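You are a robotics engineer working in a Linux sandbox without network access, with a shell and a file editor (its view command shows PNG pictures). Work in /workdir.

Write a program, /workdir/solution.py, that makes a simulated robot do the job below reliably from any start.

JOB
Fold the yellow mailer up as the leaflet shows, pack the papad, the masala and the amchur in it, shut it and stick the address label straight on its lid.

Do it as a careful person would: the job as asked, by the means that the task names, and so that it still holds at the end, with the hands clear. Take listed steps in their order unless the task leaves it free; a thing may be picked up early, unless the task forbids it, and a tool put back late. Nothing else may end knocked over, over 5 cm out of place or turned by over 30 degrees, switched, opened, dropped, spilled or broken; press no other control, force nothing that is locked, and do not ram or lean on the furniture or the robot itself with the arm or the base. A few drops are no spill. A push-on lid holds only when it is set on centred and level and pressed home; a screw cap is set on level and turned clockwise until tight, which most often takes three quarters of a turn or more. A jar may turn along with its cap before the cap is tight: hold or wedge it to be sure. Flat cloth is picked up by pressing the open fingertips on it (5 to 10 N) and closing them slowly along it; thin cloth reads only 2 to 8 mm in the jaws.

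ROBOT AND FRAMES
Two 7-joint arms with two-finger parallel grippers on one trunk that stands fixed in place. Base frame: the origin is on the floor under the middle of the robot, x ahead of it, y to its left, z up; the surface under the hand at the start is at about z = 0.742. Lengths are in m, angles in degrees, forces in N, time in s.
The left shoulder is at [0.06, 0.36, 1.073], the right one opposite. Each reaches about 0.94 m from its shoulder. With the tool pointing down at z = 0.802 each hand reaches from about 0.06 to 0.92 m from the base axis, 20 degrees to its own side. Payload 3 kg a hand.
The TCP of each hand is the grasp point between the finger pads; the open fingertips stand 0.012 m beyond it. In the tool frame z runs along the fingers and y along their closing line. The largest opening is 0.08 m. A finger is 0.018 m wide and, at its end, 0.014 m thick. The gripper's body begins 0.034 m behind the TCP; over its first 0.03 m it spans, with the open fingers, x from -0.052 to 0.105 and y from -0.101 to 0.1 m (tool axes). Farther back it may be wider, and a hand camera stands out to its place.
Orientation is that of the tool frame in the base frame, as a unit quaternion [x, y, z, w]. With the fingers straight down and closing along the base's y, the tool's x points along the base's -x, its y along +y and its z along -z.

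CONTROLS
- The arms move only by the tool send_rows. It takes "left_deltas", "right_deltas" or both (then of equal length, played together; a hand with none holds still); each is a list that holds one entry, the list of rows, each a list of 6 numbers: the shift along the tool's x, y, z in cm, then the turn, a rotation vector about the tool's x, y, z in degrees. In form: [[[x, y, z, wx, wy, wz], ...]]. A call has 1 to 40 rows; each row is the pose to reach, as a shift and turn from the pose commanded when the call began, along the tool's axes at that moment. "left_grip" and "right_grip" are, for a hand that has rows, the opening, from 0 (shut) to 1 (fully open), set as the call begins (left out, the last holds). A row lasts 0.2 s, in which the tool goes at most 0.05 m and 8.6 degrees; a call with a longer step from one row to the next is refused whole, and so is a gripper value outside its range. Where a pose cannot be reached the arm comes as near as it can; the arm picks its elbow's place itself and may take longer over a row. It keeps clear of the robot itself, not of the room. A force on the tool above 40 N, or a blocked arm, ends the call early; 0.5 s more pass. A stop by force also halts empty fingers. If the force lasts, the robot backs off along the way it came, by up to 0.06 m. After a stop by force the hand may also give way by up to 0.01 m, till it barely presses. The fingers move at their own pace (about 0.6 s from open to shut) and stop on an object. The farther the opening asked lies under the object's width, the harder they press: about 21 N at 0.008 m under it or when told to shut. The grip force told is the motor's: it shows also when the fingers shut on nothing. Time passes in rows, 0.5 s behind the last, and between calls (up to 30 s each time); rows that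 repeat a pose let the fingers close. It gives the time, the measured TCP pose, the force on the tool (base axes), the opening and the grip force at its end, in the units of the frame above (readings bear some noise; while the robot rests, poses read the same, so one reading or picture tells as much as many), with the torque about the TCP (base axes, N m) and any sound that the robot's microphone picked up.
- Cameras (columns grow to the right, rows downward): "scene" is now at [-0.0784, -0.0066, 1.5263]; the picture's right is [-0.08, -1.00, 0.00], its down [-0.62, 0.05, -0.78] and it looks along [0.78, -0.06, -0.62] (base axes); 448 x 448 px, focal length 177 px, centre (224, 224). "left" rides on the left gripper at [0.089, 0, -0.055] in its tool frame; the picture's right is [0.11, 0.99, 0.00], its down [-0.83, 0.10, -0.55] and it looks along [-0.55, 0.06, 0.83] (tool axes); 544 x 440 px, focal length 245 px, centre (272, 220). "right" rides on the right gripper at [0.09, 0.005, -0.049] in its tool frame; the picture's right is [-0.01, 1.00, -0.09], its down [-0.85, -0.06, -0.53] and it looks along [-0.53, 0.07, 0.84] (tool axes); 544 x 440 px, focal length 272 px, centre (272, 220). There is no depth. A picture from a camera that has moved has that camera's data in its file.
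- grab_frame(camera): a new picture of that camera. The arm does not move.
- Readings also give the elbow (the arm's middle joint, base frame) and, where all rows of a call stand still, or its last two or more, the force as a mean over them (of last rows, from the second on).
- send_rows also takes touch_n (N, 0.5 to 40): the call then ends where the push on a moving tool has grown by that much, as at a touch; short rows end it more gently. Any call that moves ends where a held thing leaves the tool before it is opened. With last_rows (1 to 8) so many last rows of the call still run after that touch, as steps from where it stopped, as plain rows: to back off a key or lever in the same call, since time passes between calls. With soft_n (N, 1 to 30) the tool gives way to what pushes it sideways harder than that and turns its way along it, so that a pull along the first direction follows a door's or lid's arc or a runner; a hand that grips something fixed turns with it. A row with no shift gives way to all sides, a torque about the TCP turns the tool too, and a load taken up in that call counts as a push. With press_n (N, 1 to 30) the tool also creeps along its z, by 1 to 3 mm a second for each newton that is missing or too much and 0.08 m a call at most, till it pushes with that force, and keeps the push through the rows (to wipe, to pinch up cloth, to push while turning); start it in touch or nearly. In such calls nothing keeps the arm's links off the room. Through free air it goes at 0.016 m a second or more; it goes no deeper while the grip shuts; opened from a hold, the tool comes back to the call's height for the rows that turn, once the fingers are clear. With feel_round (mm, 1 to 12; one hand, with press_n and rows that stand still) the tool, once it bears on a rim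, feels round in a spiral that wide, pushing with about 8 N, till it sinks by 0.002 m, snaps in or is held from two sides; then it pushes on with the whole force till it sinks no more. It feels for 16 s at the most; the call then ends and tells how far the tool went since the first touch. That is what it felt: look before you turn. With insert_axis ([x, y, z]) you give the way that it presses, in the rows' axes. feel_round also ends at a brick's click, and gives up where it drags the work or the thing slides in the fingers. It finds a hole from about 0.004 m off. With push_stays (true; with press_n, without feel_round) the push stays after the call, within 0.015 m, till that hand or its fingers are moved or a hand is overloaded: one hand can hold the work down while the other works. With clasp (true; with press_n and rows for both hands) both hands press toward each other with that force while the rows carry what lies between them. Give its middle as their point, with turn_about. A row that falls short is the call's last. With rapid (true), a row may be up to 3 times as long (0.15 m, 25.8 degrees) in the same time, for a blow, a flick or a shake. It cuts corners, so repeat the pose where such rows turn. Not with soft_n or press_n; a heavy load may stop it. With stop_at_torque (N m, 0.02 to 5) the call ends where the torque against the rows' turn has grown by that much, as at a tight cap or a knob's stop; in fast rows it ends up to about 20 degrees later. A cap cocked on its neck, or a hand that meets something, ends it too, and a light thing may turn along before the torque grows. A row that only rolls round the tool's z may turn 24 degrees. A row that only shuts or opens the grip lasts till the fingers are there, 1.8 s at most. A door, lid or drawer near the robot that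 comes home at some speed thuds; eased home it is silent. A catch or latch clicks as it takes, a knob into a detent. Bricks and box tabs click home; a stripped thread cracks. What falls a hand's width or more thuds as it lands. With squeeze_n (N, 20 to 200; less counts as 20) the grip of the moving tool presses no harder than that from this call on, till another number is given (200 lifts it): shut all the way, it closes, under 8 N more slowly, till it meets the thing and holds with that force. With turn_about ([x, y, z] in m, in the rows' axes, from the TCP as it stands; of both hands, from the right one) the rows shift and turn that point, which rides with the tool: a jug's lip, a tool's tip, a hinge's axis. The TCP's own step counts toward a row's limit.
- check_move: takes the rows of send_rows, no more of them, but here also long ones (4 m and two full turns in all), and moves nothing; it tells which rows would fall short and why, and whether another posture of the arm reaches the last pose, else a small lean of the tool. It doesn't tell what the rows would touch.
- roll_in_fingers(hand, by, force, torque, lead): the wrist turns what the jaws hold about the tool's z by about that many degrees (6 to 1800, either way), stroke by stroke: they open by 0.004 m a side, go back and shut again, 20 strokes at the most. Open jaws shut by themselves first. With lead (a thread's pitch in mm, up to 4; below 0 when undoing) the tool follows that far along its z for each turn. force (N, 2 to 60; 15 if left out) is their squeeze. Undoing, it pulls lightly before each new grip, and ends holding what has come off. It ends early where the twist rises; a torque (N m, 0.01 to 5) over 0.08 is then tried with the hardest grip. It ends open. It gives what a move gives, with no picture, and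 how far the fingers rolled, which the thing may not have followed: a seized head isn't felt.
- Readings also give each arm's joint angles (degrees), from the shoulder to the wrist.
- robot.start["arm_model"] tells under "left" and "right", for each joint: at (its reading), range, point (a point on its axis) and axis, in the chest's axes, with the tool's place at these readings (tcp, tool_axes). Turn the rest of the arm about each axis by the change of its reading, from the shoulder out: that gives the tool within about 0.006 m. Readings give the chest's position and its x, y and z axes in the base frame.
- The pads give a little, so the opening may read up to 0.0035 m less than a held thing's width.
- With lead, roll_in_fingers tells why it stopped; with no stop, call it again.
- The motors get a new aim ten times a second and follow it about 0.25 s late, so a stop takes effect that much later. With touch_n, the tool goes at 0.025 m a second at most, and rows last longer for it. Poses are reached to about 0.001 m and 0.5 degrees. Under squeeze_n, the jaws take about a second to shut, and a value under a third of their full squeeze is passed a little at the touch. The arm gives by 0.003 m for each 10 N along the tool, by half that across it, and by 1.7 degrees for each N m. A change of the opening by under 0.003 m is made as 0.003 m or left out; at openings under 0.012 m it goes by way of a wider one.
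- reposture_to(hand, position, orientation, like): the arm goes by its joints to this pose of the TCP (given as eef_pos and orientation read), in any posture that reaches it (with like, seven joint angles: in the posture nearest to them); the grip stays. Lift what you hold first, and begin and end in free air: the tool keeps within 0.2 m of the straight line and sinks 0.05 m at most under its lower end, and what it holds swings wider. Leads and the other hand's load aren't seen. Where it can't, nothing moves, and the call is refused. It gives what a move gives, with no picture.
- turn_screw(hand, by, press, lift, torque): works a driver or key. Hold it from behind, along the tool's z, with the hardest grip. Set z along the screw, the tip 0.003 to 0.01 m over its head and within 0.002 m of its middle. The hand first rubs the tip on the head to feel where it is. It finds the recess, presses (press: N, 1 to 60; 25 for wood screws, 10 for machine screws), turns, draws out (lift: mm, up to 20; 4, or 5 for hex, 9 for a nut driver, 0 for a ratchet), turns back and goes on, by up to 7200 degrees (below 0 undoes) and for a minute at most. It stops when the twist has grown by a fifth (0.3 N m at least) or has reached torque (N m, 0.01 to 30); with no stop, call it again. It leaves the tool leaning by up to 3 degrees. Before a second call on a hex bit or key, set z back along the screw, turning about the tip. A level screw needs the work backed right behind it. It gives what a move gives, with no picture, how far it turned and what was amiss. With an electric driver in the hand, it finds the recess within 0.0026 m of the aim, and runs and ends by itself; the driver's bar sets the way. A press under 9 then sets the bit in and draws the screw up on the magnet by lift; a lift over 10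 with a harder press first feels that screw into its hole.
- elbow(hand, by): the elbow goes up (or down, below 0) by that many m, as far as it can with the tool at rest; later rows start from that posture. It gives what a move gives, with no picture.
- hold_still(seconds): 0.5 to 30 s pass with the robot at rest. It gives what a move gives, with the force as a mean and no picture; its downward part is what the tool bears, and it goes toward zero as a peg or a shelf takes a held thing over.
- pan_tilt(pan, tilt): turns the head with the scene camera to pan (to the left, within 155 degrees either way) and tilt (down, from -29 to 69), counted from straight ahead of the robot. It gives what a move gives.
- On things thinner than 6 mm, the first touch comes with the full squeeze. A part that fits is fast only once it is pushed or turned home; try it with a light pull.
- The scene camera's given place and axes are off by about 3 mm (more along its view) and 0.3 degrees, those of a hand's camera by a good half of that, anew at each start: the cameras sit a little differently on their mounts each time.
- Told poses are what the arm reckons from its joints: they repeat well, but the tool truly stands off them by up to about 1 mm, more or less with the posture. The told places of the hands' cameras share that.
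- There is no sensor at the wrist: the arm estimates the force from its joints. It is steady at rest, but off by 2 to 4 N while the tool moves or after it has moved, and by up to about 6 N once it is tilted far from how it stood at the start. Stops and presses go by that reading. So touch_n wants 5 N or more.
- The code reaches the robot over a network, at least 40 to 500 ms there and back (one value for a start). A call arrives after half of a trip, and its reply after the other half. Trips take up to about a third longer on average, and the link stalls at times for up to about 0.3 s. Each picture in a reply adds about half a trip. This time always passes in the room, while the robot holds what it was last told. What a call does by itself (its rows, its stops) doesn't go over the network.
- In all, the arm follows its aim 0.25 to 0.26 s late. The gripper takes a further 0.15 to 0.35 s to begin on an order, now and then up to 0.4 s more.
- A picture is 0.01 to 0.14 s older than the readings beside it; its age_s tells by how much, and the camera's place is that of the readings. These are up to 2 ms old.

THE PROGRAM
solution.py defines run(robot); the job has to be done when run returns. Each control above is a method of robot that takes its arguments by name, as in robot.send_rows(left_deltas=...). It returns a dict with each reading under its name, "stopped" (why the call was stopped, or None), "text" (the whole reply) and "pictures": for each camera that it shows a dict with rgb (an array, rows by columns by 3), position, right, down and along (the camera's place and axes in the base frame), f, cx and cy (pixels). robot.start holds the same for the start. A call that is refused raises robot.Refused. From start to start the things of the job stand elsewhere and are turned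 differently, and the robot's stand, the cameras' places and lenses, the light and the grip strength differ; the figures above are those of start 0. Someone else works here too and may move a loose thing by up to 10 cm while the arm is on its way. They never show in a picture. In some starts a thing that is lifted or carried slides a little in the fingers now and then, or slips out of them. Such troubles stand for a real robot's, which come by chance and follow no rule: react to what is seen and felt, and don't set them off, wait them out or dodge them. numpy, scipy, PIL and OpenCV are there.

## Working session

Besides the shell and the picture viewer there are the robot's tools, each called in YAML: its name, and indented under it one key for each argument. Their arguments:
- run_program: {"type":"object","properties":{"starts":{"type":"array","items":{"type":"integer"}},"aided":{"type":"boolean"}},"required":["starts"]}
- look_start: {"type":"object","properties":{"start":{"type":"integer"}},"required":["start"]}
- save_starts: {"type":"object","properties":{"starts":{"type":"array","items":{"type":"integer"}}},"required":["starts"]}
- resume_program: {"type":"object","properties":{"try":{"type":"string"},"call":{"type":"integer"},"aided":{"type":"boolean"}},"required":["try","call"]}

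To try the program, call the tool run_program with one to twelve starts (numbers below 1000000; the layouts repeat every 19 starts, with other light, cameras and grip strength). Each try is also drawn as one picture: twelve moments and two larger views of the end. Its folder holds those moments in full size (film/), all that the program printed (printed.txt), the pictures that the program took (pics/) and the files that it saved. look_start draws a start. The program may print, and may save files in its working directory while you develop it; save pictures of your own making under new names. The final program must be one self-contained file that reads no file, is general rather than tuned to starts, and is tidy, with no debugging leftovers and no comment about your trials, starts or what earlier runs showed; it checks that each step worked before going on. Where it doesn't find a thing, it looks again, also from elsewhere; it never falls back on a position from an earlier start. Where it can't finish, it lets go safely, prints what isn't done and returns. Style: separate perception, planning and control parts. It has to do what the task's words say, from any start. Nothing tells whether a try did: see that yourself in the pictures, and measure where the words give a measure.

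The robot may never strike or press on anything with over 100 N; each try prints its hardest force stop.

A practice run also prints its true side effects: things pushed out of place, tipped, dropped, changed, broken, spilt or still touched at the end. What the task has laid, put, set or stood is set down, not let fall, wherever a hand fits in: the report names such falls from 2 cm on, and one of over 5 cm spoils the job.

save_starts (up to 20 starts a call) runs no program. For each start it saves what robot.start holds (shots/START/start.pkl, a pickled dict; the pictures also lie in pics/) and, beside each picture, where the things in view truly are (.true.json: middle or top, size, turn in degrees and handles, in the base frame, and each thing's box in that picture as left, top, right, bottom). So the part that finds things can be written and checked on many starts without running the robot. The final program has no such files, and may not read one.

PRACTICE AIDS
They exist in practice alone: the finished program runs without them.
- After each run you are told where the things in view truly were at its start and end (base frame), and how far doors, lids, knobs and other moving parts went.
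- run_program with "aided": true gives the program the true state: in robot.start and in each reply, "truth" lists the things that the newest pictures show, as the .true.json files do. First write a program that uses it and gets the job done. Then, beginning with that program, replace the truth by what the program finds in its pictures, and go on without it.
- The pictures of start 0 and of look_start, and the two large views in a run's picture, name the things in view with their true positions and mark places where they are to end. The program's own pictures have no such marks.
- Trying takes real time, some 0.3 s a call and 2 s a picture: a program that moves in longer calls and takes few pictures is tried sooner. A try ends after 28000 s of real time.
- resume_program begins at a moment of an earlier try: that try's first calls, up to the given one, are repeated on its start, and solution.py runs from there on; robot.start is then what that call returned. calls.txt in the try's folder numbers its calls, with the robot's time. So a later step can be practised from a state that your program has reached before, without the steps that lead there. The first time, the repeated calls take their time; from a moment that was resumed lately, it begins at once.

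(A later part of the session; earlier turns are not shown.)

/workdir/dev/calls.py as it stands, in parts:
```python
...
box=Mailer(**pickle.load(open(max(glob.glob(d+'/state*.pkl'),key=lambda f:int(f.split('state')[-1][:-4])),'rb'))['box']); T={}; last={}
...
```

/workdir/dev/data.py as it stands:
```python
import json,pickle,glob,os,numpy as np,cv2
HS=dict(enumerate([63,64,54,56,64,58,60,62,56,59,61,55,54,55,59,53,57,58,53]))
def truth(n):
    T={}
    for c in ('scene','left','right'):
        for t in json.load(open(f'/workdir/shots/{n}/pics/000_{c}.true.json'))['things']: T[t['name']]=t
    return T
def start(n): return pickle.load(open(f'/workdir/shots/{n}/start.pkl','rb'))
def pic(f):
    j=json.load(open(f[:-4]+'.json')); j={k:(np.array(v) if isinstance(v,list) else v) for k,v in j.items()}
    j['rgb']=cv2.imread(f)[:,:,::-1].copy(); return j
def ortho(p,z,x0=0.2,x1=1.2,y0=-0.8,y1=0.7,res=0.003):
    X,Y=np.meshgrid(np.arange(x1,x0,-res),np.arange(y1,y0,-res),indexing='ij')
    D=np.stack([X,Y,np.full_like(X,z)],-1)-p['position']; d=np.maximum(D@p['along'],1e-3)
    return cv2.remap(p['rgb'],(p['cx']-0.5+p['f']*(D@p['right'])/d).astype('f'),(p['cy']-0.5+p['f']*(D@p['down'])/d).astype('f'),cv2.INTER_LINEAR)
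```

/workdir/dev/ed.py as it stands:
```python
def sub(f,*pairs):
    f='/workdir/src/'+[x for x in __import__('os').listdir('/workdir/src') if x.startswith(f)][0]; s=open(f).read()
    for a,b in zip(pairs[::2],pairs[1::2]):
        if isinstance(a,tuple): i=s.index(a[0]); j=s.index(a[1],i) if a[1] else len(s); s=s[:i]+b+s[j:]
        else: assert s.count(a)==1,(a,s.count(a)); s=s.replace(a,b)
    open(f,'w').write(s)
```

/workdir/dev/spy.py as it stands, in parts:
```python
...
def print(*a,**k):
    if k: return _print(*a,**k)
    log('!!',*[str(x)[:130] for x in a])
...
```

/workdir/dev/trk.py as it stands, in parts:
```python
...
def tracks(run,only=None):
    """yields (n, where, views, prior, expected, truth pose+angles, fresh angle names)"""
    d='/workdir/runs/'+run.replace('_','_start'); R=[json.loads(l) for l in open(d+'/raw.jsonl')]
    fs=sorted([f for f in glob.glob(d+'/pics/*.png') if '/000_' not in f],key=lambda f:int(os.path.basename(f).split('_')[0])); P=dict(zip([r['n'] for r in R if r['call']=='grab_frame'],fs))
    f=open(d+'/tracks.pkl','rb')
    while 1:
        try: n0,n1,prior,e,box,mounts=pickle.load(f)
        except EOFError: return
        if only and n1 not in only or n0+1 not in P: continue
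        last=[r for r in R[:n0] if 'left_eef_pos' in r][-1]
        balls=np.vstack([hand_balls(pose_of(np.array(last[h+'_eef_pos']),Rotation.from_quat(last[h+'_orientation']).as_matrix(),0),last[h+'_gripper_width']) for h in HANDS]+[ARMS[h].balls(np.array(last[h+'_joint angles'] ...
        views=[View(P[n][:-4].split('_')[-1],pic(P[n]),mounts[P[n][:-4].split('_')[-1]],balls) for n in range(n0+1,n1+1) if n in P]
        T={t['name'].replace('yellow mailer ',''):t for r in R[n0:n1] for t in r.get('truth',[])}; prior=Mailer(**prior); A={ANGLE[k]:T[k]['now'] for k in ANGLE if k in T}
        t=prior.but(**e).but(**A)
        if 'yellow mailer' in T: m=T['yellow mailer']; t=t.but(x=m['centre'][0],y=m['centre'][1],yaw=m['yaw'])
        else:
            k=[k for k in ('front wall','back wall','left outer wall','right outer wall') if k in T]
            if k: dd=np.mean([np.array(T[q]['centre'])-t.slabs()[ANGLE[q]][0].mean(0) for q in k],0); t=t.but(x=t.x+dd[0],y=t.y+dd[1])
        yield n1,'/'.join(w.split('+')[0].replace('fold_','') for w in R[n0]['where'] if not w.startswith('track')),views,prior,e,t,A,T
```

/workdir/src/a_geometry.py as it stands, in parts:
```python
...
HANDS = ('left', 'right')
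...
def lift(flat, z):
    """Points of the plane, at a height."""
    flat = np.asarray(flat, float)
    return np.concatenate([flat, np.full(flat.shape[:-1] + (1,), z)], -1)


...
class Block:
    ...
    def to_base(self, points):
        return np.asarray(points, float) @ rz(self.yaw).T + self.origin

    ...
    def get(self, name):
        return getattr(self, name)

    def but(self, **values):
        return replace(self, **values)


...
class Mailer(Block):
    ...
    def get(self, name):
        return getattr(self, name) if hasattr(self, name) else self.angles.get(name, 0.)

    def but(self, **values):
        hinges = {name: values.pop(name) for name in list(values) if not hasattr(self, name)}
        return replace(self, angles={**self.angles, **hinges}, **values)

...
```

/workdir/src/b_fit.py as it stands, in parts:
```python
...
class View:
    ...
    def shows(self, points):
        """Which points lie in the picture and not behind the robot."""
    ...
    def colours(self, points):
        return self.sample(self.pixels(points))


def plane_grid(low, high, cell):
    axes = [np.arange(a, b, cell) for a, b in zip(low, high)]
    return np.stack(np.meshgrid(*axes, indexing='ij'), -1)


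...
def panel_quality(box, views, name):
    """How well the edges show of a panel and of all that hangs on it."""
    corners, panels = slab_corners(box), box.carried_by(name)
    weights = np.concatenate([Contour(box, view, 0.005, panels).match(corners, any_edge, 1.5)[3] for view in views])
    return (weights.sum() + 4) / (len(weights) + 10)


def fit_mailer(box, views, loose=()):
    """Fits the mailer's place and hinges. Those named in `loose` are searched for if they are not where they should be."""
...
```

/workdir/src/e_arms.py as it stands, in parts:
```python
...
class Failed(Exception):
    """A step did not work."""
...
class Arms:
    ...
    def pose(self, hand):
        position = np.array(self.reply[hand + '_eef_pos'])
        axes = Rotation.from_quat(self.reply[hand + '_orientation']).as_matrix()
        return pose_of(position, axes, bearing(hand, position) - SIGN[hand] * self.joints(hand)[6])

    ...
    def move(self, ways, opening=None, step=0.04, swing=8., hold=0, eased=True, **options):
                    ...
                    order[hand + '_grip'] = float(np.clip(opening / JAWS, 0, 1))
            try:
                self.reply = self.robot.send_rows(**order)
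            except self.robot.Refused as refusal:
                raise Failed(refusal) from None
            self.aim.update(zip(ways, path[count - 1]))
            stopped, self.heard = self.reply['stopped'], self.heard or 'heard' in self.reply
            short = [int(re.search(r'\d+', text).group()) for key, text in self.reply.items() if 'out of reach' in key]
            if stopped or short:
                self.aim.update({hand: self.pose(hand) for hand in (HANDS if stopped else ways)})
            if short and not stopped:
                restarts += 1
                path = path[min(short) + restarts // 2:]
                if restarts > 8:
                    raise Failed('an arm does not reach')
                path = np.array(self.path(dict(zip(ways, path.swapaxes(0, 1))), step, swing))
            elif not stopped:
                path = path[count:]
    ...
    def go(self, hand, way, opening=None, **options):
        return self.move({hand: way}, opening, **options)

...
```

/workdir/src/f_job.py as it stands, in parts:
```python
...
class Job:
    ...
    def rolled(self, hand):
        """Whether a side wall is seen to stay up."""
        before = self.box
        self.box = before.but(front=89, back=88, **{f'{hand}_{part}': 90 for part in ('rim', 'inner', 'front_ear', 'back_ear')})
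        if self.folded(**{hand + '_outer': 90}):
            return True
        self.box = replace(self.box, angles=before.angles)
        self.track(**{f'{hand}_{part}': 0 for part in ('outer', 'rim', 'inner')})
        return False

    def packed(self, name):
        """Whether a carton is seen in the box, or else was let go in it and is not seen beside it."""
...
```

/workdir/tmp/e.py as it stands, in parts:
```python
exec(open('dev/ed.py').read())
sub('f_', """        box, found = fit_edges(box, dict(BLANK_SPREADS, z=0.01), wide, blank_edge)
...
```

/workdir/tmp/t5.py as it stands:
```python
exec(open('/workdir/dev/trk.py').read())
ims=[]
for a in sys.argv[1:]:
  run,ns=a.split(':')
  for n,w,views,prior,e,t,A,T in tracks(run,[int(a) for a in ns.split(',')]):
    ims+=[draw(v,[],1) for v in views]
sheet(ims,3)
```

```bash
cd /workdir && cat dev/x_job.py dev/lib.py; tail -25 runs/074_start4/log.txt | cut -c1-200
```

```text
ANGLE={'front wall':'front','back wall':'back','lid':'lid','tuck flap':'flap'}
for h_ in HANDS: ANGLE.update({f'{h_} {a}':f'{h_}_{b}' for a,b in (('outer wall','outer'),('wall top','rim'),('inner wall','inner'),('front ear','front_ear'),('back ear','back_ear'),('lid wing','wing'))})
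def short(k): return ''.join(w[0] for w in k.split('_')) if '_' in k else k[:2]
_fm=follow_mailer
def follow_mailer(*a):
    global Q
    b,Q=_fm(*a); return b,Q
_fh=find_held_label
def find_held_label(*a):
    b,q=_fh(*a); log(f'  held label {b.x*1000:.1f} {b.y*1000:.1f} {b.yaw:.1f} q{q:.2f}'); return b,q
class Dev(Job):
    def labelled(s):
        r=super().labelled(); l,q=fit_label(s.views[:2],label_place(s.box)); log('  label',(s.box.to_local(l.origin)*1000).round(1),f'{wrap(l.yaw-s.box.yaw):.1f} q{q:.2f}',r); return r
    def track(s,**e):
        prior=s.box; n=s.robot.n
        try: super().track(**e)
        finally:
            with open('tracks.pkl','ab') as f: pickle.dump((n,s.robot.n,vars(prior),e,vars(s.box),{k:v.copy() for k,v in s.arms.mounts.items()}),f)
        T=s.robot.T; b=s.box
        if 'yellow mailer' in T:
            m=T['yellow mailer']; t=b.but(x=m['centre'][0],y=m['centre'][1],yaw=m['yaw'],**{ANGLE[k]:T[k]['now'] for k in ANGLE if k in T and T[k]['n']>n})
            d=(b.to_local(t.origin)*1000)[:2]
            log(f'[{s.robot.n}]',sys._getframe(1).f_code.co_name,f'{d[0]:.1f},{d[1]:.1f},{wrap(t.yaw-b.yaw):.1f} q{Q:.2f}',*(['tilt',m['tilt']] if m['tilt'] else []),*[f'{short(k)}={t.get(k):.0f}/{b.get(k):.0f}' for k in t.angles if k in e or abs(t.get(k)-b.get(k))>4])
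            if TRUTH: s.box=t
        else:
            d=(prior.to_local(b.origin)*1000)[:2]
            log(f'[{s.robot.n}]',sys._getframe(1).f_code.co_name,f'moved {d[0]:.1f},{d[1]:.1f},{wrap(b.yaw-prior.yaw):.1f} q{Q:.2f}',*[f'{short(k)}={b.get(k):.0f}' for k in b.angles if k in e or abs(prior.get(k)-b.get(k))>4])
        return s.box
    def feel_edge(s,*a):
        r=super().feel_edge(*a); log(f'  edge {r*1000:.1f}'); return r
    def feel_table(s,*a):
        r=super().feel_table(*a); log(f'  table {r*1000:.1f}'); return r
    def save(s,i):
        if s.box: pickle.dump(dict(box=vars(s.box),room=[vars(b) for b in vars(s.room).values()],label=vars(s.label),cartons={k:vars(c) for k,c in s.cartons.items()},mounts=s.arms.mounts,stations=s.stations,roll=s.roll,carrier=s.arms.carrier),open(f'state{i}.pkl','wb'))
    def restore(s,f):
        d=pickle.load(open(f,'rb')); s.box=Mailer(**d['box']); s.room=Room(*[Block(**b) for b in d['room']]); s.label=Block(**d['label']); s.cartons={k:Block(**c) for k,c in d['cartons'].items()}; s.stations=d['stations'] if 'stations' in d else np.array([d['station']]*2) if d['station'] is not None else None; s.roll=d.get('roll'); s.arms.carrier=d.get('carrier')
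        for k in d['mounts']: s.arms.mounts[k][:]=d['mounts'][k]
def last_box(run,call):
    f=open(f'/workdir/runs/{run}/tracks.pkl','rb'); b=None
    try:
        while 1:
            t=pickle.load(f)
            if t[1]<=call: b=t[4]
    except EOFError: return Mailer(**b)
def run(robot):
    import traceback
    robot=Spy(robot); job=Dev(robot)
    if FIRST: job.restore(f'/workdir/runs/{FROM}/state{FIRST}.pkl')
    try:
        if 'custom' in globals(): return custom(job)
        for i,a in list(enumerate(job.steps()))[FIRST:LAST]:
            job.save(i); log(f'== {i} @{robot.n} t={job.arms.reply["time"]:.0f}',getattr(a[1],'func',a[1]).__name__); job.attempt(*a)
        job.save(i+1); log(f'== {i+1} @{robot.n} t={job.arms.reply["time"]:.0f} END')
    except (Failed,GaveUp) as e: log('FAILED',e)
    except Exception: log(traceback.format_exc())
import sys,glob,time; sys.path.insert(0,'/workdir/dev')
from data import *
for f in sorted(glob.glob('/workdir/src/[a-d]_*.py')): exec(compile(open(f).read(),f,'exec'))
def true_mailer(n):
    m=truth(n)['yellow mailer']; return Mailer(*m['centre'][:2],m['foot_top_z'][0],m['yaw'],*m['size'][:2],HS[n]/1000)
def diff(a,b): return ' '.join(f'{k[0]}{(getattr(a,k)-getattr(b,k))*1000:+.1f}' for k in ('x','y','z','length','width','height'))+f' yaw{wrap(a.yaw-b.yaw):+.1f}'
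def draw(view,models,scale=2,tone=None,rot=True,spacing=0.005):
    im=cv2.resize(view.rgb[:,:,::-1],None,fx=scale,fy=scale,interpolation=cv2.INTER_CUBIC).clip(0,255).astype('u1')
    for m in models:
        c=Contour(m,view,spacing)
        if not len(c.start): continue
        at=c.pixels(slab_corners(m)); w=c.match(slab_corners(m),tone,1)[3] if tone else np.ones(len(at))
        for p,k in zip(at,w): cv2.circle(im,tuple(np.int32(np.round((p+0.5)*scale-0.5))),1,(255,255,0) if k>0.4 else (255,0,255),-1)
    return im if view.camera=='scene' or not rot else im[::-1,::-1].copy()
def sheet(ims,cols,f='/workdir/tmp/a.png'):
    H=max(i.shape[0] for i in ims);W=max(i.shape[1] for i in ims); M=np.zeros((-(-len(ims)//cols)*H,cols*W,3),np.uint8)
    for k,i in enumerate(ims): M[k//cols*H:k//cols*H+i.shape[0],k%cols*W:k%cols*W+i.shape[1]]=i if i.ndim==3 else i[...,None]
    cv2.imwrite(f,M)
def load(d,mounts=None):
    """views of a run, each with .raw (last reading) and .T (truth so far)"""
    mounts={c:np.zeros(6) for c in ('left','right','scene')} if mounts is None else mounts
    fs=sorted([f for f in glob.glob(d+'/pics/*.png') if '/000_' not in f],key=lambda f:int(os.path.basename(f).split('_')[0])); out=[]; T={}
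    for l in open(d+'/raw.jsonl'):
        r=json.loads(l); fresh={t['name'].replace('yellow mailer ',''):t for t in r.get('truth',[])}; T={**T,**fresh}
        if 'left_eef_pos' in r: last=r
        if r['call']=='grab_frame' and fs:
            f=fs.pop(0); c=f[:-4].split('_')[-1]
            poses={h:pose_of(np.array(last[h+'_eef_pos']),Rotation.from_quat(last[h+'_orientation']).as_matrix(),0) for h in HANDS}
            v=View(c,pic(f),mounts[c],np.vstack([hand_balls(poses[h],last[h+'_gripper_width']) for h in HANDS])); v.raw=last; v.T=T; v.fresh=fresh; v.where=r['where']; v.n=r['n']; v.poses=poses; out.append(v)
    return out
def survey_dir(n): return glob.glob(f'/workdir/runs/06[123]_start{n}')[0]
def tblock(t): return Block(*t['centre'][:2],t['foot_top_z'][0],t['yaw'],*t['size'])
def surveyed(n):
    m,k=pickle.load(open('/workdir/tmp/cal.pkl','rb'))[n]; return Mailer(**m),load(survey_dir(n),k)
[447] fold_wing -0.9,-1.4,-0.1 q0.71 lr=82/90 li=97/90 rr=81/90
[458] watch -0.2,0.3,0.2 q0.72 rw=92/92 lr=82/90 li=97/90 rr=81/90 ri=98/90
== 16 @458 t=988 fold_wing
[464] ready -0.5,-0.1,-0.1 q0.68 lr=82/90 li=97/90 rr=81/90 ri=98/90
[474] fold_wing 0.3,-0.7,-0.1 q0.76 lr=82/90 rr=81/90 ri=98/90
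[485] watch 0.2,0.5,-0.4 q0.70 lw=92/92 lr=82/90 li=97/90 rr=81/90 ri=98/90
== 17 @485 t=1048 fold_flap
[491] ready 0.2,-0.9,-0.3 q0.62 lr=82/90 li=97/90 rr=81/90 ri=98/90
[500] fold_flap 0.1,-1.0,-0.2 q0.63 lr=82/90 li=97/90 rr=81/90
[511] watch 0.4,-0.2,-0.0 q0.71 li=8/9 fl=77/81 lr=82/90 li=97/90 rr=81/90 ri=98/90
== 18 @511 t=1108 tuck
[515] ready 0.2,-1.1,0.2 q0.66 lr=82/90 li=97/90 rr=81/90 ri=98/90
[520] STOP ['tuck+7'] in row 12 (right hand): the held thing left the tool; the commanded
!! While trying to shut the lid: row 1 steps farther than a row can; nothing moved
[529] watch 0.2,0.3,-0.0 q0.67 li=42/92 fl=77/83 lr=82/90 li=97/90 rr=81/90 ri=98/90
== 19 @529 t=1142 turn_box
== 20 @529 t=1142 take_label
[533] ready 0.3,-0.4,0.2 q0.61 li=42/94 fl=77/82 lr=82/90 li=97/90 rr=81/90 ri=98/90
== 21 @549 t=1188 lay_label
!! While trying to lay the label on the lid: the mailer is not where it was
[565] lay_label -0.0,0.1,-0.3 q0.45 li=64/91 lr=82/90 li=97/90 rr=81/90
!! While trying to lay the label on the lid: the mailer has moved
[575] lay_label 1.0,0.4,0.3 q0.58 li=64/88 lr=82/90 li=97/90 rr=81/90 ri=98/90
!! While trying to lay the label on the lid: the mailer has moved
FAILED lay the label on the lid
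```

```bash
cd /workdir && cat > tmp/lid.py <<'E'
exec(open('/workdir/dev/trk.py').read())
for run in sys.argv[1:]:
    for n,w,views,prior,e,t,A,T in tracks(run):
        if e.get('lid')!=90: continue
        b,f=fit_mailer(prior.but(**e),views)
        print(run,n,'true',round(t.get('lid')),round(t.get('flap')),'fit',round(b.get('lid')),round(b.get('flap')),f"pq {panel_quality(b,views,'lid'):.2f} |",*[f'{a}:{panel_quality(b.but(lid=a,flap=77),views,"lid")*100:.0f}' for a in range(6,95,6)])
E
OMP_NUM_THREADS=1 python3 tmp/lid.py 074_4 074_28 074_32 074_34 074_38 074_39 074_44 074_46 074_50 074_54 074_56; rm -f tmp/a.png; OMP_NUM_THREADS=1 python3 tmp/t5.py 074_4:529
```

```text
074_4 529 true 42 77 fit 92 83 pq 0.85 | 6:22 12:31 18:44 24:40 30:23 36:42 42:73 48:63 54:60 60:55 66:53 72:54 78:58 84:67 90:64
074_28 523 true 90 90 fit 91 90 pq 0.93 | 6:31 12:28 18:32 24:37 30:25 36:47 42:40 48:50 54:53 60:51 66:51 72:55 78:61 84:65 90:65
074_32 553 true 89 90 fit 90 90 pq 0.92 | 6:32 12:29 18:35 24:38 30:39 36:40 42:47 48:54 54:49 60:59 66:53 72:52 78:57 84:65 90:67
074_34 534 true 89 91 fit 90 90 pq 0.88 | 6:29 12:26 18:35 24:35 30:26 36:42 42:45 48:51 54:56 60:53 66:49 72:54 78:59 84:67 90:66Traceback (most recent call last):
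  File "/workdir/tmp/lid.py", line 3, in <module>
    for n,w,views,prior,e,t,A,T in tracks(run):
                                   ~~~~~~^^^^^
  File "<string>", line 24, in tracks
IndexError: list index out of range
```

View /workdir/tmp/a.png

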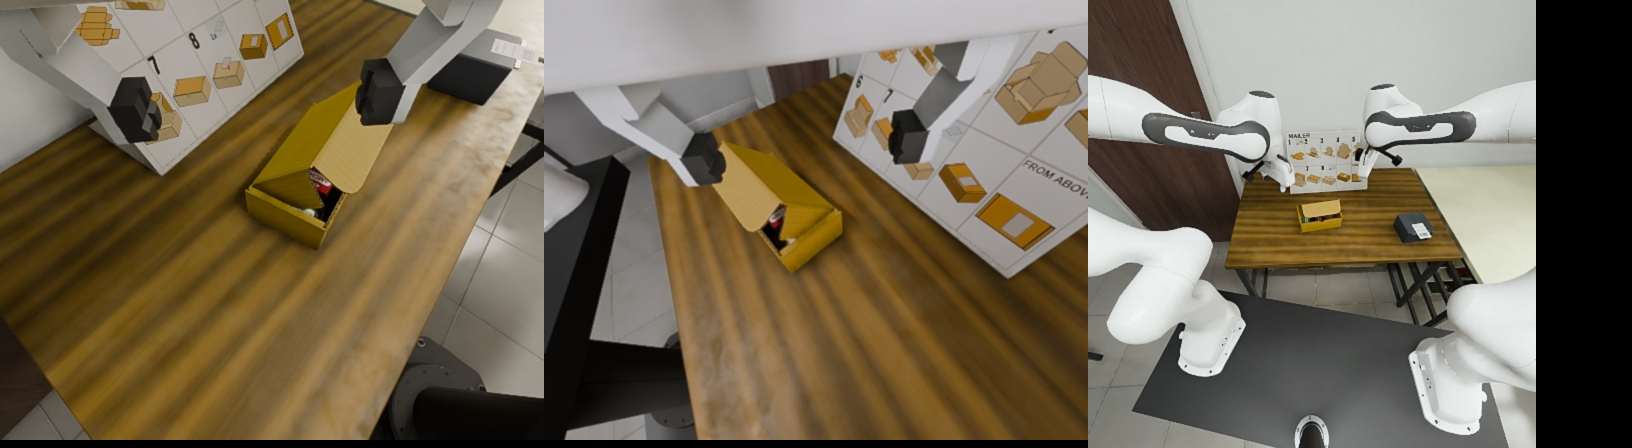

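```bash
cd /workdir && sed -i 's/        if only and n1 not in only or n0+1 not in P: continue/        if only and n1 not in only or n0+1 not in P or n0>=len(R): continue/' dev/trk.py && cat > tmp/lid.py <<'E'
exec(open('/workdir/dev/trk.py').read())
def plain(box,view):
    a,b=box.length/2-0.018,box.width/2-0.008
    pts=box.to_base(lift(plane_grid((-a,-b),(a,b),0.002),box.height+0.002))
    c=view.colours(pts); sh=view.shows(pts)
    c=cv2.GaussianBlur(c,(0,0),1)
    g=np.linalg.norm(np.stack(np.gradient(c,axis=(0,1)),-1),axis=(-1,-2))/np.linalg.norm(c,axis=-1)
    return f'{sh.mean():.2f}:'+'/'.join(f'{x*1000:.0f}' for x in np.percentile(g[sh],(50,90,97)))
for run in sys.argv[1:]:
    for n,w,views,prior,e,t,A,T in tracks(run):
        if e.get('lid')!=90: continue
        b,f=fit_mailer(prior.but(**e),views)
        print(run,n,'true',round(t.get('lid')),round(t.get('flap')),*[plain(b,v) for v in views],'|',*[f'{a}:{panel_quality(b.but(lid=a,flap=77),views,"flap")*100:.0f}' for a in range(6,80,6)])
E
OMP_NUM_THREADS=1 python3 tmp/lid.py 074_4 074_28 074_32 074_34 074_38 074_39 074_44 074_46 074_50 074_54 074_56 $(ls runs | grep -E '^07[0-3]_' | sed 's/start//')
```

```text
074_4 529 true 42 77 0.99:6/136/435 1.00:5/145/447 1.00:4/230/357 | 6:23 12:34 18:48 24:33 30:19 36:25 42:67 48:53 54:41 60:32 66:25 72:27 78:37
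074_28 523 true 90 90 1.00:6/11/15 1.00:6/11/14 1.00:6/9/12 | 6:38 12:33 18:38 24:35 30:24 36:37 42:21 48:20 54:34 60:22 66:21 72:29 78:37
074_32 553 true 89 90 1.00:6/9/11 1.00:4/8/10 1.00:4/11/15 | 6:33 12:30 18:32 24:38 30:31 36:22 42:33 48:45 54:32 60:38 66:22 72:20 78:30
074_34 534 true 89 91 1.00:5/9/13 1.00:5/8/10 1.00:3/8/11 | 6:34 12:27 18:35 24:28 30:17 36:32 42:30 48:30 54:32 60:24 66:19 72:27 78:36
074_38 550 true 89 90 1.00:6/10/14 1.00:6/10/11 1.00:5/8/9 | 6:36 12:37 18:40 24:33 30:29 36:29 42:17 48:21 54:21 60:21 66:20 72:29 78:40
074_39 497 true 89 90 1.00:3/5/8 1.00:3/6/9 1.00:3/6/8 | 6:34 12:33 18:41 24:29 30:21 36:30 42:45 48:29 54:39 60:26 66:19 72:27 78:36
074_44 472 true 89 90 1.00:4/7/9 1.00:3/7/8 1.00:5/8/9 | 6:27 12:35 18:31 24:20 30:24 36:37 42:24 48:29 54:31 60:18 66:17 72:27 78:35
074_46 513 true 90 90 1.00:3/6/8 1.00:3/6/8 1.00:3/7/9 | 6:33 12:33 18:43 24:30 30:23 36:32 42:45 48:30 54:36 60:38 66:25 72:28 78:35
074_50 473 true 90 90 1.00:4/6/7 1.00:4/7/9 1.00:2/5/5 | 6:37 12:32 18:40 24:25 30:16 36:36 42:33 48:30 54:38 60:29 66:21 72:26 78:37
074_54 477 true 90 90 1.00:4/9/13 1.00:5/9/11 1.00:4/8/10 | 6:34 12:41 18:32 24:39 30:30 36:30 42:35 48:21 54:34 60:37 66:24 72:24 78:31
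074_56 504 true 89 90 1.00:4/8/11 1.00:5/9/11 1.00:5/9/11 | 6:37 12:37 18:35 24:44 30:21 36:17 42:44 48:21 54:33 60:38 66:23 72:24 78:33
070_11 538 true 89 90 1.00:5/11/17 1.00:5/10/13 1.00:5/9/13 | 6:33 12:30 18:37 24:27 30:21 36:26 42:35 48:20 54:30 60:27 66:17 72:23 78:35
070_14 469 true 89 90 1.00:3/6/10 1.00:4/8/11 1.00:3/6/7 | 6:41 12:35 18:45 24:36 30:17 36:33 42:21 48:23 54:40 60:29 66:26 72:34 78:45
070_19 614 true 90 90 1.00:5/10/12 1.00:6/11/14 1.00:5/9/10 | 6:33 12:31 18:38 24:30 30:28 36:29 42:38 48:18 54:28 60:20 66:18 72:27 78:36
070_20 505 true 89 91 1.00:3/7/11 1.00:4/9/13 1.00:3/6/8 | 6:38 12:34 18:45 24:36 30:17 36:28 42:38 48:28 54:43 60:33 66:26 72:28 78:38
071_11 501 true 89 90 1.00:6/12/20 1.00:6/11/17 1.00:6/9/11 | 6:33 12:28 18:34 24:30 30:23 36:28 42:25 48:22 54:31 60:27 66:22 72:24 78:34
071_15 511 true 89 90 1.00:4/8/13 1.00:5/10/16 1.00:3/7/11 | 6:27 12:31 18:30 24:18 30:15 36:37 42:14 48:24 54:29 60:21 66:19 72:27 78:36
071_17 556 true 89 91 1.00:5/10/14 1.00:6/12/16 1.00:6/11/14 | 6:35 12:37 18:34 24:27 30:17 36:38 42:25 48:20 54:31 60:23 66:23 72:32 78:39
071_9 515 true 89 91 1.00:3/8/14 1.00:4/10/16 1.00:4/9/14 | 6:36 12:34 18:37 24:32 30:20 36:33 42:19 48:18 54:35 60:28 66:22 72:28 78:40
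072_13 548 true 90 90 1.00:6/10/13 1.00:6/10/12 1.00:4/7/9 | 6:38 12:34 18:32 24:41 30:30 36:24 42:34 48:43 54:31 60:43 66:31 72:25 78:33
072_2 465 true 89 90 1.00:2/4/6 1.00:5/9/11 1.00:4/7/9 | 6:37 12:32 18:42 24:23 30:23 36:39 42:36 48:23 54:49 60:39 66:25 72:33 78:46
072_25 470 true 89 91 1.00:4/7/8 1.00:5/8/10 1.00:4/6/7 | 6:36 12:34 18:34 24:25 30:18 36:38 42:26 48:29 54:32 60:20 66:18 72:26 78:35
072_26 527 true 89 90 1.00:4/8/14 1.00:5/11/17 1.00:4/8/12 | 6:35 12:35 18:39 24:32 30:23 36:36 42:19 48:23 54:38 60:28 66:25 72:31 78:41
072_27 499 true 89 90 1.00:3/5/6 1.00:5/9/12 1.00:3/7/9 | 6:39 12:44 18:41 24:30 30:24 36:32 42:46 48:24 54:38 60:45 66:33 72:30 78:38Traceback (most recent call last):
  File "/workdir/tmp/lid.py", line 10, in <module>
    for n,w,views,prior,e,t,A,T in tracks(run):
                                   ~~~~~~^^^^^
  File "<string>", line 10, in tracks
FileNotFoundError: [Errno 2] No such file or directory: '/workdir/runs/072_start29/tracks.pkl'
```

```bash
cd /workdir && python3 - <<'E'
exec(open('dev/ed.py').read())
sub('e_',("            if stopped or short:\n","        return False\n\n    def go("),
'''            if not (stopped or short):
                path = path[count:]
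                continue
            self.aim.update({hand: self.pose(hand) for hand in (HANDS if stopped else ways)})
            restarts += 1
            if not stopped:
                done = min(short) + restarts // 2
            elif 'held thing' in stopped and self.carrier:
                self.carrier = None
                raise Failed(stopped)
            elif 'held thing' in stopped:       # a panel has slid out from between the pads
                apart = np.abs(path[:count] - [self.aim[hand] for hand in ways]) @ np.repeat((1, 0.001), 3)
                done = apart.sum(1).argmin()
            elif 'touch_n' in options:
                return True
            else:
                raise Failed(stopped)
            if restarts > 8:
                raise Failed(stopped or 'an arm does not reach')
            path = np.array(self.path(dict(zip(ways, path[done:].swapaxes(0, 1))), step, swing))
''')
sub('b_','''def follow_mailer(''','''def lid_is_shut(box, views):
    """Whether the top of the box is one plain face, with no edge or gap across it."""
    half = np.array([box.length / 2 - 0.018, box.width / 2 - 0.008])
    points, roughness = box.to_base(lift(plane_grid(-half, half, 0.002), box.height + 0.002)), []
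    for view in views:
        colours = cv2.GaussianBlur(view.colours(points), (0, 0), 1)
        slope = np.linalg.norm(np.gradient(colours, axis=(0, 1)), axis=(0, -1)) / (np.linalg.norm(colours, axis=-1) + 1)
        roughness.append(np.percentile(slope * view.shows(points), 97))
    return np.median(roughness) < 0.08


def find_open_lid(box, views):
    """The mailer with its lid at the angle at which the tuck flap shows best."""
    turned = [box.but(lid=angle) for angle in range(0, 73, 3)]
    return fit_mailer(max(turned, key=lambda model: panel_quality(model, views, 'flap')), views)[0]


def follow_mailer(''')
E
cat dev/kin.py; python3 dev/calls.py 074_43 138 150 lrj | cut -c1-220; ls runs/074_start43 runs/074_start43/film
```

```text
import pickle, numpy as np, math
from scipy.spatial.transform import Rotation as Rot
from base import ori, to_q, rz, TIP
AM = pickle.load(open('/workdir/shots/0/start.pkl','rb'))['arm_model']
def rod(a,t):
    K=np.array([[0,-a[2],a[1]],[a[2],0,-a[0]],[-a[1],a[0],0]]); return np.eye(3)+math.sin(t)*K+(1-math.cos(t))*K@K
def fk(h,j):
    m=AM[h]; R=np.eye(3); t=np.array([0,0,1.0731]); pts=[];axs=[]
    for i in range(7):
        p=np.array(m['point'][i]);a=np.array(m['axis'][i]);a/=np.linalg.norm(a)
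        pts.append(R@p+t);axs.append(R@a)
        Ri=rod(a,math.radians(j[i]-m['at'][i])); t=t+R@(p-Ri@p); R=R@Ri
    return R@np.array(m['tcp'])+t, R@np.array(m['tool_axes']).T, np.array(pts), np.array(axs)
def ik(h,j,p,R,it=12,w=np.ones(7),j0=None,k=0):
    j=np.array(j,float); rg=np.array(AM[h]['range'])
    for _ in range(it):
        P,Q,pts,axs=fk(h,j)
        e=np.r_[p-P,Rot.from_matrix(R@Q.T).as_rotvec()]
        if np.abs(e).max()<2e-4: break
        J=np.vstack([np.cross(axs,P-pts).T,axs.T])*w
        Ji=J.T@np.linalg.inv(J@J.T+1e-4*np.eye(6))
        d=w*(Ji@e)
        if k: d+=(np.eye(7)-Ji@J)@np.radians(j0-j)*k
        j=np.clip(j+np.degrees(d)*min(1,0.3/np.abs(d).max()),rg[:,0],rg[:,1])
    return j, np.abs(e).max()

def grid(lo,hi,s=0.01):
    g=np.stack(np.meshgrid(*[np.linspace(a,b,max(1,int(math.ceil((b-a)/s))+1)) for a,b in zip(lo,hi)],indexing='ij'),-1).reshape(-1,3)
    on=(np.isclose(g,lo)|np.isclose(g,hi)).any(1); return g[on]
def seg(a,b,n=8): return np.linspace(a,b,n)
HANDP={'body':(grid([-0.012,-0.090,-0.10],[0.012,0.090,-0.044]),0.010),
 'belly':(grid([-0.012,-0.075,-0.085],[0.012,0.075,-0.075]),0.014),
 'box':(grid([-0.052,-0.017,-0.082],[-0.03,0.017,-0.044]),0.0),
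 'cam':(np.array([[0.094,0,-0.063]]),0.02),
 'brk':(seg([0.03,0,-0.09],[0.09,0,-0.065]),0.007),
 'l7':(seg([0,0,-0.13],[0,0,-0.2]),0.045),
 'pilot':(seg([0,0,-0.135],[-0.035,-0.035,-0.128]),0.022)}
def fingers(w):
    o=[]
    for s in (1,-1):
        f=np.vstack([grid([-0.009,0,-0.005],[0.009,0.014,0.0127],0.005),grid([-0.01,0.012,-0.034],[0.01,0.026,-0.02],0.005),grid([-0.0095,0.012,-0.013],[0.0095,0.02,-0.012],0.005)])
        f[:,1]=(f[:,1]+w/2)*s; o.append(f)
    return np.vstack(o)
def parts(h,j,w=None):
    p,R,pts,axs=fk(h,j)
    o={k:(v@R.T+p,r) for k,(v,r) in HANDP.items()}
    top=p-R[:,2]*0.207
    o['l6']=(np.vstack([seg(top-R[:,2]*0.01,pts[5])]),0.05)
    f=axs[4]*np.sign(axs[4]@(pts[5]-pts[3]))
    o['l5']=(seg(pts[5]-f*0.36,pts[5]-f*0.22),0.055)
    for nm,sg in (('l5a',SG[h]),):
        o[nm]=(np.vstack([seg(pts[5]+sg*axs[5]*0.075-f*0.0,pts[5]+sg*axs[5]*0.06-f*0.2)]),0.035)
        o[nm+'h']=(seg(pts[5],pts[5]+sg*axs[5]*0.075),0.052)
    o['l5m']=(seg(pts[5]-f*0.22,pts[5]),0.052)
    if w is not None: o['fing']=(fingers(w)@R.T+p,0)
    return o
SG={'left':-1,'right':-1}
from scipy.spatial.distance import cdist
def pairs(A,B): return {(a,b):cdist(A[a][0],B[b][0]).min()-A[a][1]-B[b][1] for a in A for b in B}
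L/2 97.5 W/2 54.5 H 58.2
138 press+1 l:-200.1,150.1,99.8 F1,-0,-1 w0.0/21 j-45,47,62,117,-54,52,-10 r:49.9,-12.3,6.5 F-1,2,-0 w80.1/0 j-10,45,41,118,-48,38,50 M-2,0 t0 f=83
139 press+2 l:-199.9,149.8,100.0 F0,-0,-1 w0.0/22 j-45,47,62,117,-54,52,-10 r:50.3,-11.7,2.7 F1,-4,15 w80.1/0 j-10,45,40,118,-48,38,51 M-2,0 t0
140 feel_table+2 l:-110.7,224.7,-0.8 F-2,-3,5 w0.0/21 j-21,66,49,87,-59,54,-11 r:50.1,-11.4,2.7 F1,-3,14 w80.1/0 j-10,45,40,118,-48,38,51 M-2,0 t0
141 feel_edge+4 l:-111.3,216.0,-0.4 F1,3,-1 w0.0/21 j-22,66,50,90,-60,53,-9 r:50.0,-11.4,2.7 F1,-4,15 w80.1/0 j-10,45,40,118,-48,38,50 M-2,0 t0
142 feel_edge+4 l:-112.6,214.9,-0.2 F-1,6,-2 w0.0/21 j-23,66,50,90,-60,53,-9 r:49.9,-11.5,2.7 F1,-4,15 w80.1/0 j-10,45,40,118,-48,38,50 M-2,0 t0
143 pry+5 l:-112.4,184.6,89.7 F-0,6,-0 w0.0/21 j-29,54,57,100,-55,56,-7 r:49.9,-11.5,2.7 F1,-3,14 w80.1/0 j-10,45,40,118,-48,38,50 M-2,0 t0 b=28 llw=7 l=13
144 pry+7 l:-111.1,230.5,40.0 F0,-2,-2 w0.0/21 j-23,63,52,88,-57,57,-12 r:50.0,-11.2,2.7 F1,-3,14 w80.1/0 j-10,45,40,118,-48,38,50 M-2,0 t0 b=8 llw=-1 l=0
145 fold_back+8 l:-108.0,179.6,91.1 F-0,1,-1 w0.0/22 j-43,71,68,100,-44,53,-33 r:49.8,-11.2,4.2 F-2,-0,3 w79.8/0 j-10,45,40,118,-48,38,50 M-1,-1 t1 b=32 llw=3 l=9 STOP
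146 withdraw+6 l:-107.3,178.4,110.1 F2,-0,0 w0.0/21 j-44,70,70,101,-43,54,-33 r:49.7,-11.2,2.9 F-2,2,1 w80.1/0 j-9,45,40,118,-48,38,50 M-2,0 t0 b=8 l=-2 STOP
147 withdraw+6 l:-107.6,178.8,228.9 F0,0,-2 w0.0/21 j-47,62,79,99,-36,64,-32 r:50.2,-10.8,122.7 F-3,-0,-0 w80.1/0 j-20,32,54,122,-35,47,42 M-2,0 t7
148 withdraw+11 l:-107.4,178.5,228.8 F1,0,-1 w0.0/21 j-47,62,79,99,-36,64,-32 r:181.0,-24.2,269.6 F-1,2,-0 w80.1/0 j-68,24,93,124,-28,65,-29 M-2,0 t7
149 withdraw+11 l:-179.3,-35.4,268.4 F-0,1,-0 w80.1/0 j-80,37,112,137,-35,68,14 r:181.0,-24.2,269.7 F-1,1,0 w80.1/0 j-68,24,93,124,-28,65,-29 M-2,0 t7
150 watch+6 l:-179.1,-35.3,268.6 F0,1,-0 w80.1/0 j-80,37,112,137,-35,68,14 r:181.1,-24.4,269.7 F-1,1,0 w80.1/0 j-68,24,93,124,-28,65,-29 M-2,0 t7
runs/074_start43:
calls.txt
film
film.png
log.txt
pics
printed.txt
raw.jsonl
solution.py
state1.pkl
state2.pkl
state3.pkl
state4.pkl
tracks.pkl

runs/074_start43/film:
00_0s.png
01_20s.png
02_68s.png
03_93s.png
04_118s.png
05_145s.png
06_201s.png
07_226s.png
08_271s.png
09_319s.png
10_418s.png
11_432s.png
```

```bash
cd /workdir && cat src/d_2layout.py
```

```text
PIVOT = np.array([0, 0.03, 0])          # the point of the blank about which it is dragged round
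PLACE_SCALE = (1, 1, 0.003)             # makes the parts of a place [x, y, yaw] comparable
NEAREST, FARTHEST = 0.35, 0.765         # comfortable level distances of a wrist from its shoulder
SHOULDER_HEIGHT, STRETCHED = 1.073, 0.785
GRIP_HEIGHT = 0.0105                    # from the bottom of a held carton up to the fingertips
GRIP_BACK, GRIP_LEAN = 0.008, 6         # a carton is held off its middle and aslant, so that the hand clears the lid


def shortfall(value, wanted):
    return np.maximum(wanted - value, 0)


def strain(hand, wrists):
    """How far wrist places lie outside the comfortable range of an arm."""
    distance = np.linalg.norm(wrists[..., :2] - shoulder(hand), axis=-1)
    return shortfall(distance, NEAREST) + shortfall(FARTHEST, distance)


def wrist_of(pose):
    return pose[:3] - 0.207 * tool_axes(pose)[:, 2]


def within_reach(hand, pose):
    """Leans a hand that points down toward its shoulder, about the fingertips, where the arm would be stretched."""
    arm = wrist_of(pose) - lift(shoulder(hand), SHOULDER_HEIGHT)
    excess = min(np.linalg.norm(arm) - STRETCHED, 0.05)
    if excess <= 0 or np.linalg.norm(pose[4:]) > 40:
        return pose
    return tip_pose(tip_of(pose), pose[3], pose[4:] - math.degrees(excess / 0.21) * unit(arm[:2]))


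def ball_gap(block, balls):
    above = balls[..., 2] - block.z - block.height
    return (np.where(above > 0, np.hypot(np.maximum(block.gap(balls), 0), above), block.gap(balls)) - balls[..., 3]).min(-1)


def clearance(points, balls):
    """How far each point lies from the nearest of many balls."""
    return np.min([KDTree(balls[balls[:, 3] == radius, :3]).query(points)[0] - radius for radius in set(balls[:, 3])], 0)


def room_gap(room, balls):
    """The room that sets of balls leave to the feeder and to the leaflet, which leans back."""
    sheared = balls.copy()
    sheared[..., :2] -= 0.5 * (balls[..., 2:3] - room.table.z) * rz(room.leaflet.yaw)[:2, 1]
    return np.minimum(ball_gap(room.feeder, balls), ball_gap(room.leaflet, sheared))


def set_out(places, points):
    """Points (or balls) given about the origin, at each of many places [x, y, yaw]."""
    c, s = np.cos(np.radians(places[..., 2:])), np.sin(np.radians(places[..., 2:]))
    out = np.broadcast_to(points, places.shape[:-1] + points.shape).copy()
    out[..., 0] = places[..., :1] + c * points[:, 0] - s * points[:, 1]
    out[..., 1] = places[..., 1:2] + s * points[:, 0] + c * points[:, 1]
    return out


def placed(block, place):
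    return block.but(x=place[0], y=place[1], yaw=place[2])


def blank_balls(box, filled):
    """The mailer about the origin, as points on its outline and, if filled, all over it."""
    outlines = [outline for outline, _ in placed(box, (0, 0, 0)).slabs().values()]
    points = np.vstack([np.linspace(outline, np.roll(outline, 1, 0), 4, endpoint=False).reshape(-1, 3) for outline in outlines])
    points = points[np.argsort(-np.linalg.norm((points - PIVOT)[:, :2], axis=1))]
    points = points[np.unique(np.round(points / 0.025), axis=0, return_index=True)[1]]
    if filled:
        return lift(np.vstack([points] + [outline.mean(0) for outline in outlines]), 0)
    return lift(points[np.linalg.norm((points - PIVOT)[:, :2], axis=1) > 0.135], 0)


def work_balls(box):
    """What the mailer and the working hands take up about the origin."""
    balls = [hand_balls(pose, opening) for _, pose, opening in working_poses(placed(box, (0, 0, 0)))]
    return np.vstack(balls + [blank_balls(box, True)])


def station_costs(box, room, cartons, places):
    """How hard the present stage of the work is at each of many places [x, y, yaw] of the mailer."""
    box = placed(box, (0, 0, 0))
    cost = (((places[:, 2] + 75) / 15) ** 2 + ((places[:, 0] - 0.56) / 0.1) ** 2 + (places[:, 1] / 0.15) ** 2) / 2
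    for hand in HANDS:
        wrists = np.array([wrist_of(pose) for worker, pose, _ in working_poses(box) if worker == hand])
        cost += (strain(hand, set_out(places, wrists)).max(1) / 0.015) ** 2
    pressed = [tip_of(panel_hold(box, 'right')) + (0, v, 0) for v in (-0.04, 0.04)] + [(-box.length / 2 - 0.07, 0, 0)]
    cost += (shortfall(-room.table.gap(set_out(places, np.vstack([box.corners(), pressed]))).max(1), 0.035) / 0.01) ** 2
    taken = work_balls(box)
    for some in np.array_split(np.flatnonzero(cost < cost.min() + 100), 30):
        balls = set_out(places[some], taken)
        cost[some] += (shortfall(room_gap(room, balls), 0.03) / 0.008) ** 2
        cost[some] += sum(0.6 * (ball_gap(carton, balls) < 0.02) for carton in cartons.values())
    return cost


def plan_stations(stages, room, cartons):
    """Pairs of places of the mailer for the two stages, the best first. Where there is room, both are the same."""
    spots = room.table.to_base(lift(plane_grid((-0.3, -0.23), (0.2, 0.02), 0.01), 0)).reshape(-1, 3)[:, :2]
    places = np.vstack([lift(spots, yaw) for yaw in range(-90, -54, 5)])
    first, second = (station_costs(box, room, cartons, places) for box in stages)
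    good = np.argsort(second)[:300]
    onward = second[good] + 6 + cdist(places * PLACE_SCALE, places[good] * PLACE_SCALE) / 0.05
    moved = np.where(onward.min(1) < second, good[onward.argmin(1)], np.arange(len(places)))
    cost = first + np.minimum(onward.min(1), second)
    return np.stack([places, places[moved]], 1)[np.argsort(cost)], np.sort(cost)


def plan_drag(box, station, room, cartons):
    """The places [x, y, yaw] through which the mailer goes to a station: shift, turn, shift."""
    start, goal = box.to_base(PIVOT)[:2], set_out(station, PIVOT[None])[0, :2]
    spots = np.vstack([np.linspace(start, goal, 5), plane_grid(np.minimum(start, goal) - 0.1,
                                                               np.maximum(start, goal) + 0.1, 0.025).reshape(-1, 2)])
    change = wrap(station[2] - box.yaw)
    turns = [change] + [change - math.copysign(360, change)] * int(abs(change) > 130)
    corners = np.array([[(*start, 0), (*spot, first * angle), (*spot, second * angle), (*goal, angle)]
                        for spot in spots for angle in turns
                        for first, second in ((0, 0), (0.5, 0.5), (1, 1), (0, 1), (0, 0.6), (0.3, 0.7))]) + (0, 0, box.yaw)
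    outline = blank_balls(box, False) - np.r_[PIVOT, 0]

    def costs(some):
        ways = np.concatenate([np.linspace(some[:, k], some[:, k + 1], 9, axis=1)[:, 1:] for k in range(3)], 1)
        balls = set_out(ways, outline)
        cost = np.linalg.norm(np.diff(some, axis=1) * PLACE_SCALE, axis=-1).sum(1) / 0.1
        for gap, wanted, scale in ((room_gap(room, balls), 0.025, 0.005), (-room.table.gap(ways), 0.11, 0.01)):
            cost += ((shortfall(gap, min(wanted, gap[0, -1])) / scale) ** 2).mean(1)
        return cost + sum(1.5 * (ball_gap(carton, balls).min(1) < 0.012) for carton in cartons.values())

    best = np.concatenate([costs(some) for some in np.array_split(corners, 40)]).argmin()
    way = np.array(between(corners[best], (90, 90, 0.2)))
    way = way[np.r_[True, np.abs(np.diff(way, axis=0)).sum(1) > 1e-6]]
    return np.c_[set_out(way, -PIVOT[None])[:, 0, :2], way[:, 2]]


def drag_poses(box, way, height):
    """Both hands' poses as the mailer goes along a way: they press either side of its pivot, or on its side panels."""
    twist = -90 - (box.yaw + way[-1, 2]) / 2
    middle, span, twist = (0, box.length / 2 + box.height + 0.03, 0) if stands(box) else (PIVOT, 0.1, twist)
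    across = np.array([*cs(twist), 0])
    return {hand: [at(placed(box, place), middle + s * span * across + UP * height, twist + s * 90, s * 10 * across[:2])
                   for place in way] for hand, s in SIGN.items()}


def grip_pose(carton, hand):
    """The jaws across a carton's width, the wrist near the middle of its roll."""
    easy = bearing(hand, carton.origin) + 20 * SIGN[hand]
    yaw = easy + wrap(carton.yaw - easy, 180)
    along = np.array([*cs(yaw), 0])
    return tip_pose(carton.origin - GRIP_BACK * along + UP * GRIP_HEIGHT, yaw, -GRIP_LEAN * along[:2])


def finger_room(carton, opening, others):
    """The room that the fingertips, open either side of a carton, leave to other things."""
    spots = [(u, side * (opening / 2 + FINGER), 0) for u in np.linspace(-0.018, 0.018, 7) for side in (-1, 1)]
    return min([other.gap(carton.to_base(spots)).min() for other in others if other is not carton], default=1)


def grip_opening(carton, others):
    openings = carton.width + np.array([0.022, 0.016, 0.011, 0.007])
    return next((opening for opening in openings if finger_room(carton, opening, others) > 0.003), openings[-1])


def hand_gap(pose, opening, room, others):
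    balls = hand_balls(pose, opening)
    return min([room_gap(room, balls)] + [ball_gap(other, balls) for other in others])


def grip_cost(carton, hand, room, others):
    pose = grip_pose(carton, hand)
    gap = hand_gap(pose, carton.width + 0.024, room, others)
    return (strain(hand, wrist_of(pose)) / 0.02) ** 2 + (shortfall(gap, 0.005) / 0.005) ** 2


def plan_clearing(carton, hand, room, others, tall):
    """Where the hand has no room to grip a carton: the pose for pressing on its top, and the shift that frees it."""
    def lack(shift, wanted):
        place = carton.but(x=carton.x + shift[0], y=carton.y + shift[1])
        fingers = finger_room(place, place.width + 0.008, others)
        return grip_cost(place, hand, room, tall) + (shortfall(fingers, wanted) / 0.002) ** 2

    def cost(shift):
        outline = np.linspace(carton.corners(), np.roll(carton.corners(), 1, 0), 6).reshape(-1, 3)
        swept = np.linspace(outline, outline + shift, 8)
        gaps = np.min([block.gap(swept) for block in (*others, *tall, room.feeder, room.leaflet)], (0, 2))
        nearer = shortfall(gaps.min(), min(gaps[0], 0.006)) + shortfall(-room.table.gap(swept[-1]).max(), 0.01)
        return lack(shift, 0.02) + (nearer / 0.001) ** 2 + np.linalg.norm(shift) / 0.04

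    shift = min(lift(plane_grid((-0.105, -0.105), (0.11, 0.11), 0.015).reshape(-1, 2), 0), key=cost)
    if lack(0 * shift, 0.006) < cost(shift) + 3:
        return None
    poses = [tip_pose(carton.origin + carton.height * UP, bearing(hand, carton.origin) + twist) for twist in (0, -35, 35, -70, 70)]
    return max(poses, key=lambda pose: min(hand_gap(pose, 0, room, tall), 0.02)), shift


def packing_hand(box, carton):
    return 'right' if box.to_local(carton.origin)[0] > 0 else 'left'


def standing_lid(box):
    """The room that the lid and its wings take up while the box stands open."""
    return Block(*box.to_base((0, box.width / 2 + 0.01, 0)), box.yaw, box.length + 2 * box.height - 0.03, 0.04, 0.23)


def plan_parking(carton, box, room, others, taken):
    """Where to put a carton, clear of the balls `taken`, till it is packed: (cost, hand, place)."""
    spots = room.table.to_base(lift(plane_grid((-0.48, -0.28), (0.48, 0.28), 0.015), 0)).reshape(-1, 3)
    spots = spots[room.table.gap(spots) < -0.04]
    spots = spots[clearance(spots + UP * 0.01, taken) > 0.035]
    places = np.vstack([lift(spots[:, :2], room.table.yaw + twist) for twist in (-45, 0, 45, 90)])
    outline = np.vstack([SQUARE, SQUARE * (0, 1)]) * (carton.length, carton.width)
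    points = set_out(places, lift(outline, carton.z + 0.01))
    free = np.min([clearance(points, taken), 0.01 - room.table.gap(points)]
                  + [other.gap(points) - 0.01 for other in others], (0, 2))
    costs = (shortfall(free, 0.03) / 0.008) ** 2 + np.linalg.norm(places[:, :2] - carton.origin[:2], axis=1) / 0.3
    best = math.inf, None, None
    for hand in HANDS:
        reach = (strain(hand, wrist_of(grip_pose(carton, hand))) / 0.02) ** 2
        bounds = costs + reach + (shortfall(0.03, strain(hand, places)) / 0.02) ** 2
        for index in np.argsort(bounds)[:150]:
            if bounds[index] >= best[0]:
                break
            place = placed(carton, places[index])
            cost = (costs[index] + reach + grip_cost(place, hand, room, others)
                    + grip_cost(place, packing_hand(box, place), room, [standing_lid(box)]))
            if cost < best[0]:
                best = cost, hand, place
    return best


def plan_layout(box, room, cartons):
    """The two stations, and the cartons to be put out of the way first: (cost, stations, [(name, hand, place)])."""
    standing = box.but(front=82, back=82)
    pairs, costs = plan_stations((box, standing), room, cartons)
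    plans = []
    while len(pairs) and len(plans) < 4 and not any(plan[0] < costs[0] + 3 for plan in plans):
        stations, cost, moves, lying, taken = pairs[0], costs[0], [], dict(cartons), []
        for stage, station in zip((box, placed(standing, stations[0])), stations):
            swept = set_out(plan_drag(stage, station, room, cartons), blank_balls(stage, True) - (0, 0, 0, 0.008)).reshape(-1, 4)
            taken += [swept[np.unique(np.round(swept / 0.012), axis=0, return_index=True)[1]], set_out(station, work_balls(stage))]
        taken, last = np.vstack(taken), placed(standing, stations[1])
        taken = taken[taken[:, 2] - taken[:, 3] < box.z + 0.05]
        for name, carton in sorted(cartons.items(), key=lambda item: -finger_room(item[1], 0.06, cartons.values())):
            if ball_gap(carton, taken) < 0.02 or grip_cost(carton, packing_hand(last, carton), room, [standing_lid(last)]) > 4:
                extra, hand, lying[name] = plan_parking(carton, last, room, [lying[key] for key in lying if key != name], taken)
                cost += extra
                if hand is None:
                    break
                moves.append((name, hand, lying[name]))
        plans.append((cost, stations, moves))
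        distinct = np.linalg.norm((pairs[:, 0] - stations[0]) * PLACE_SCALE, axis=1) > 0.05
        pairs, costs = pairs[distinct], costs[distinct]
    return min(plans, key=lambda plan: plan[0])
```

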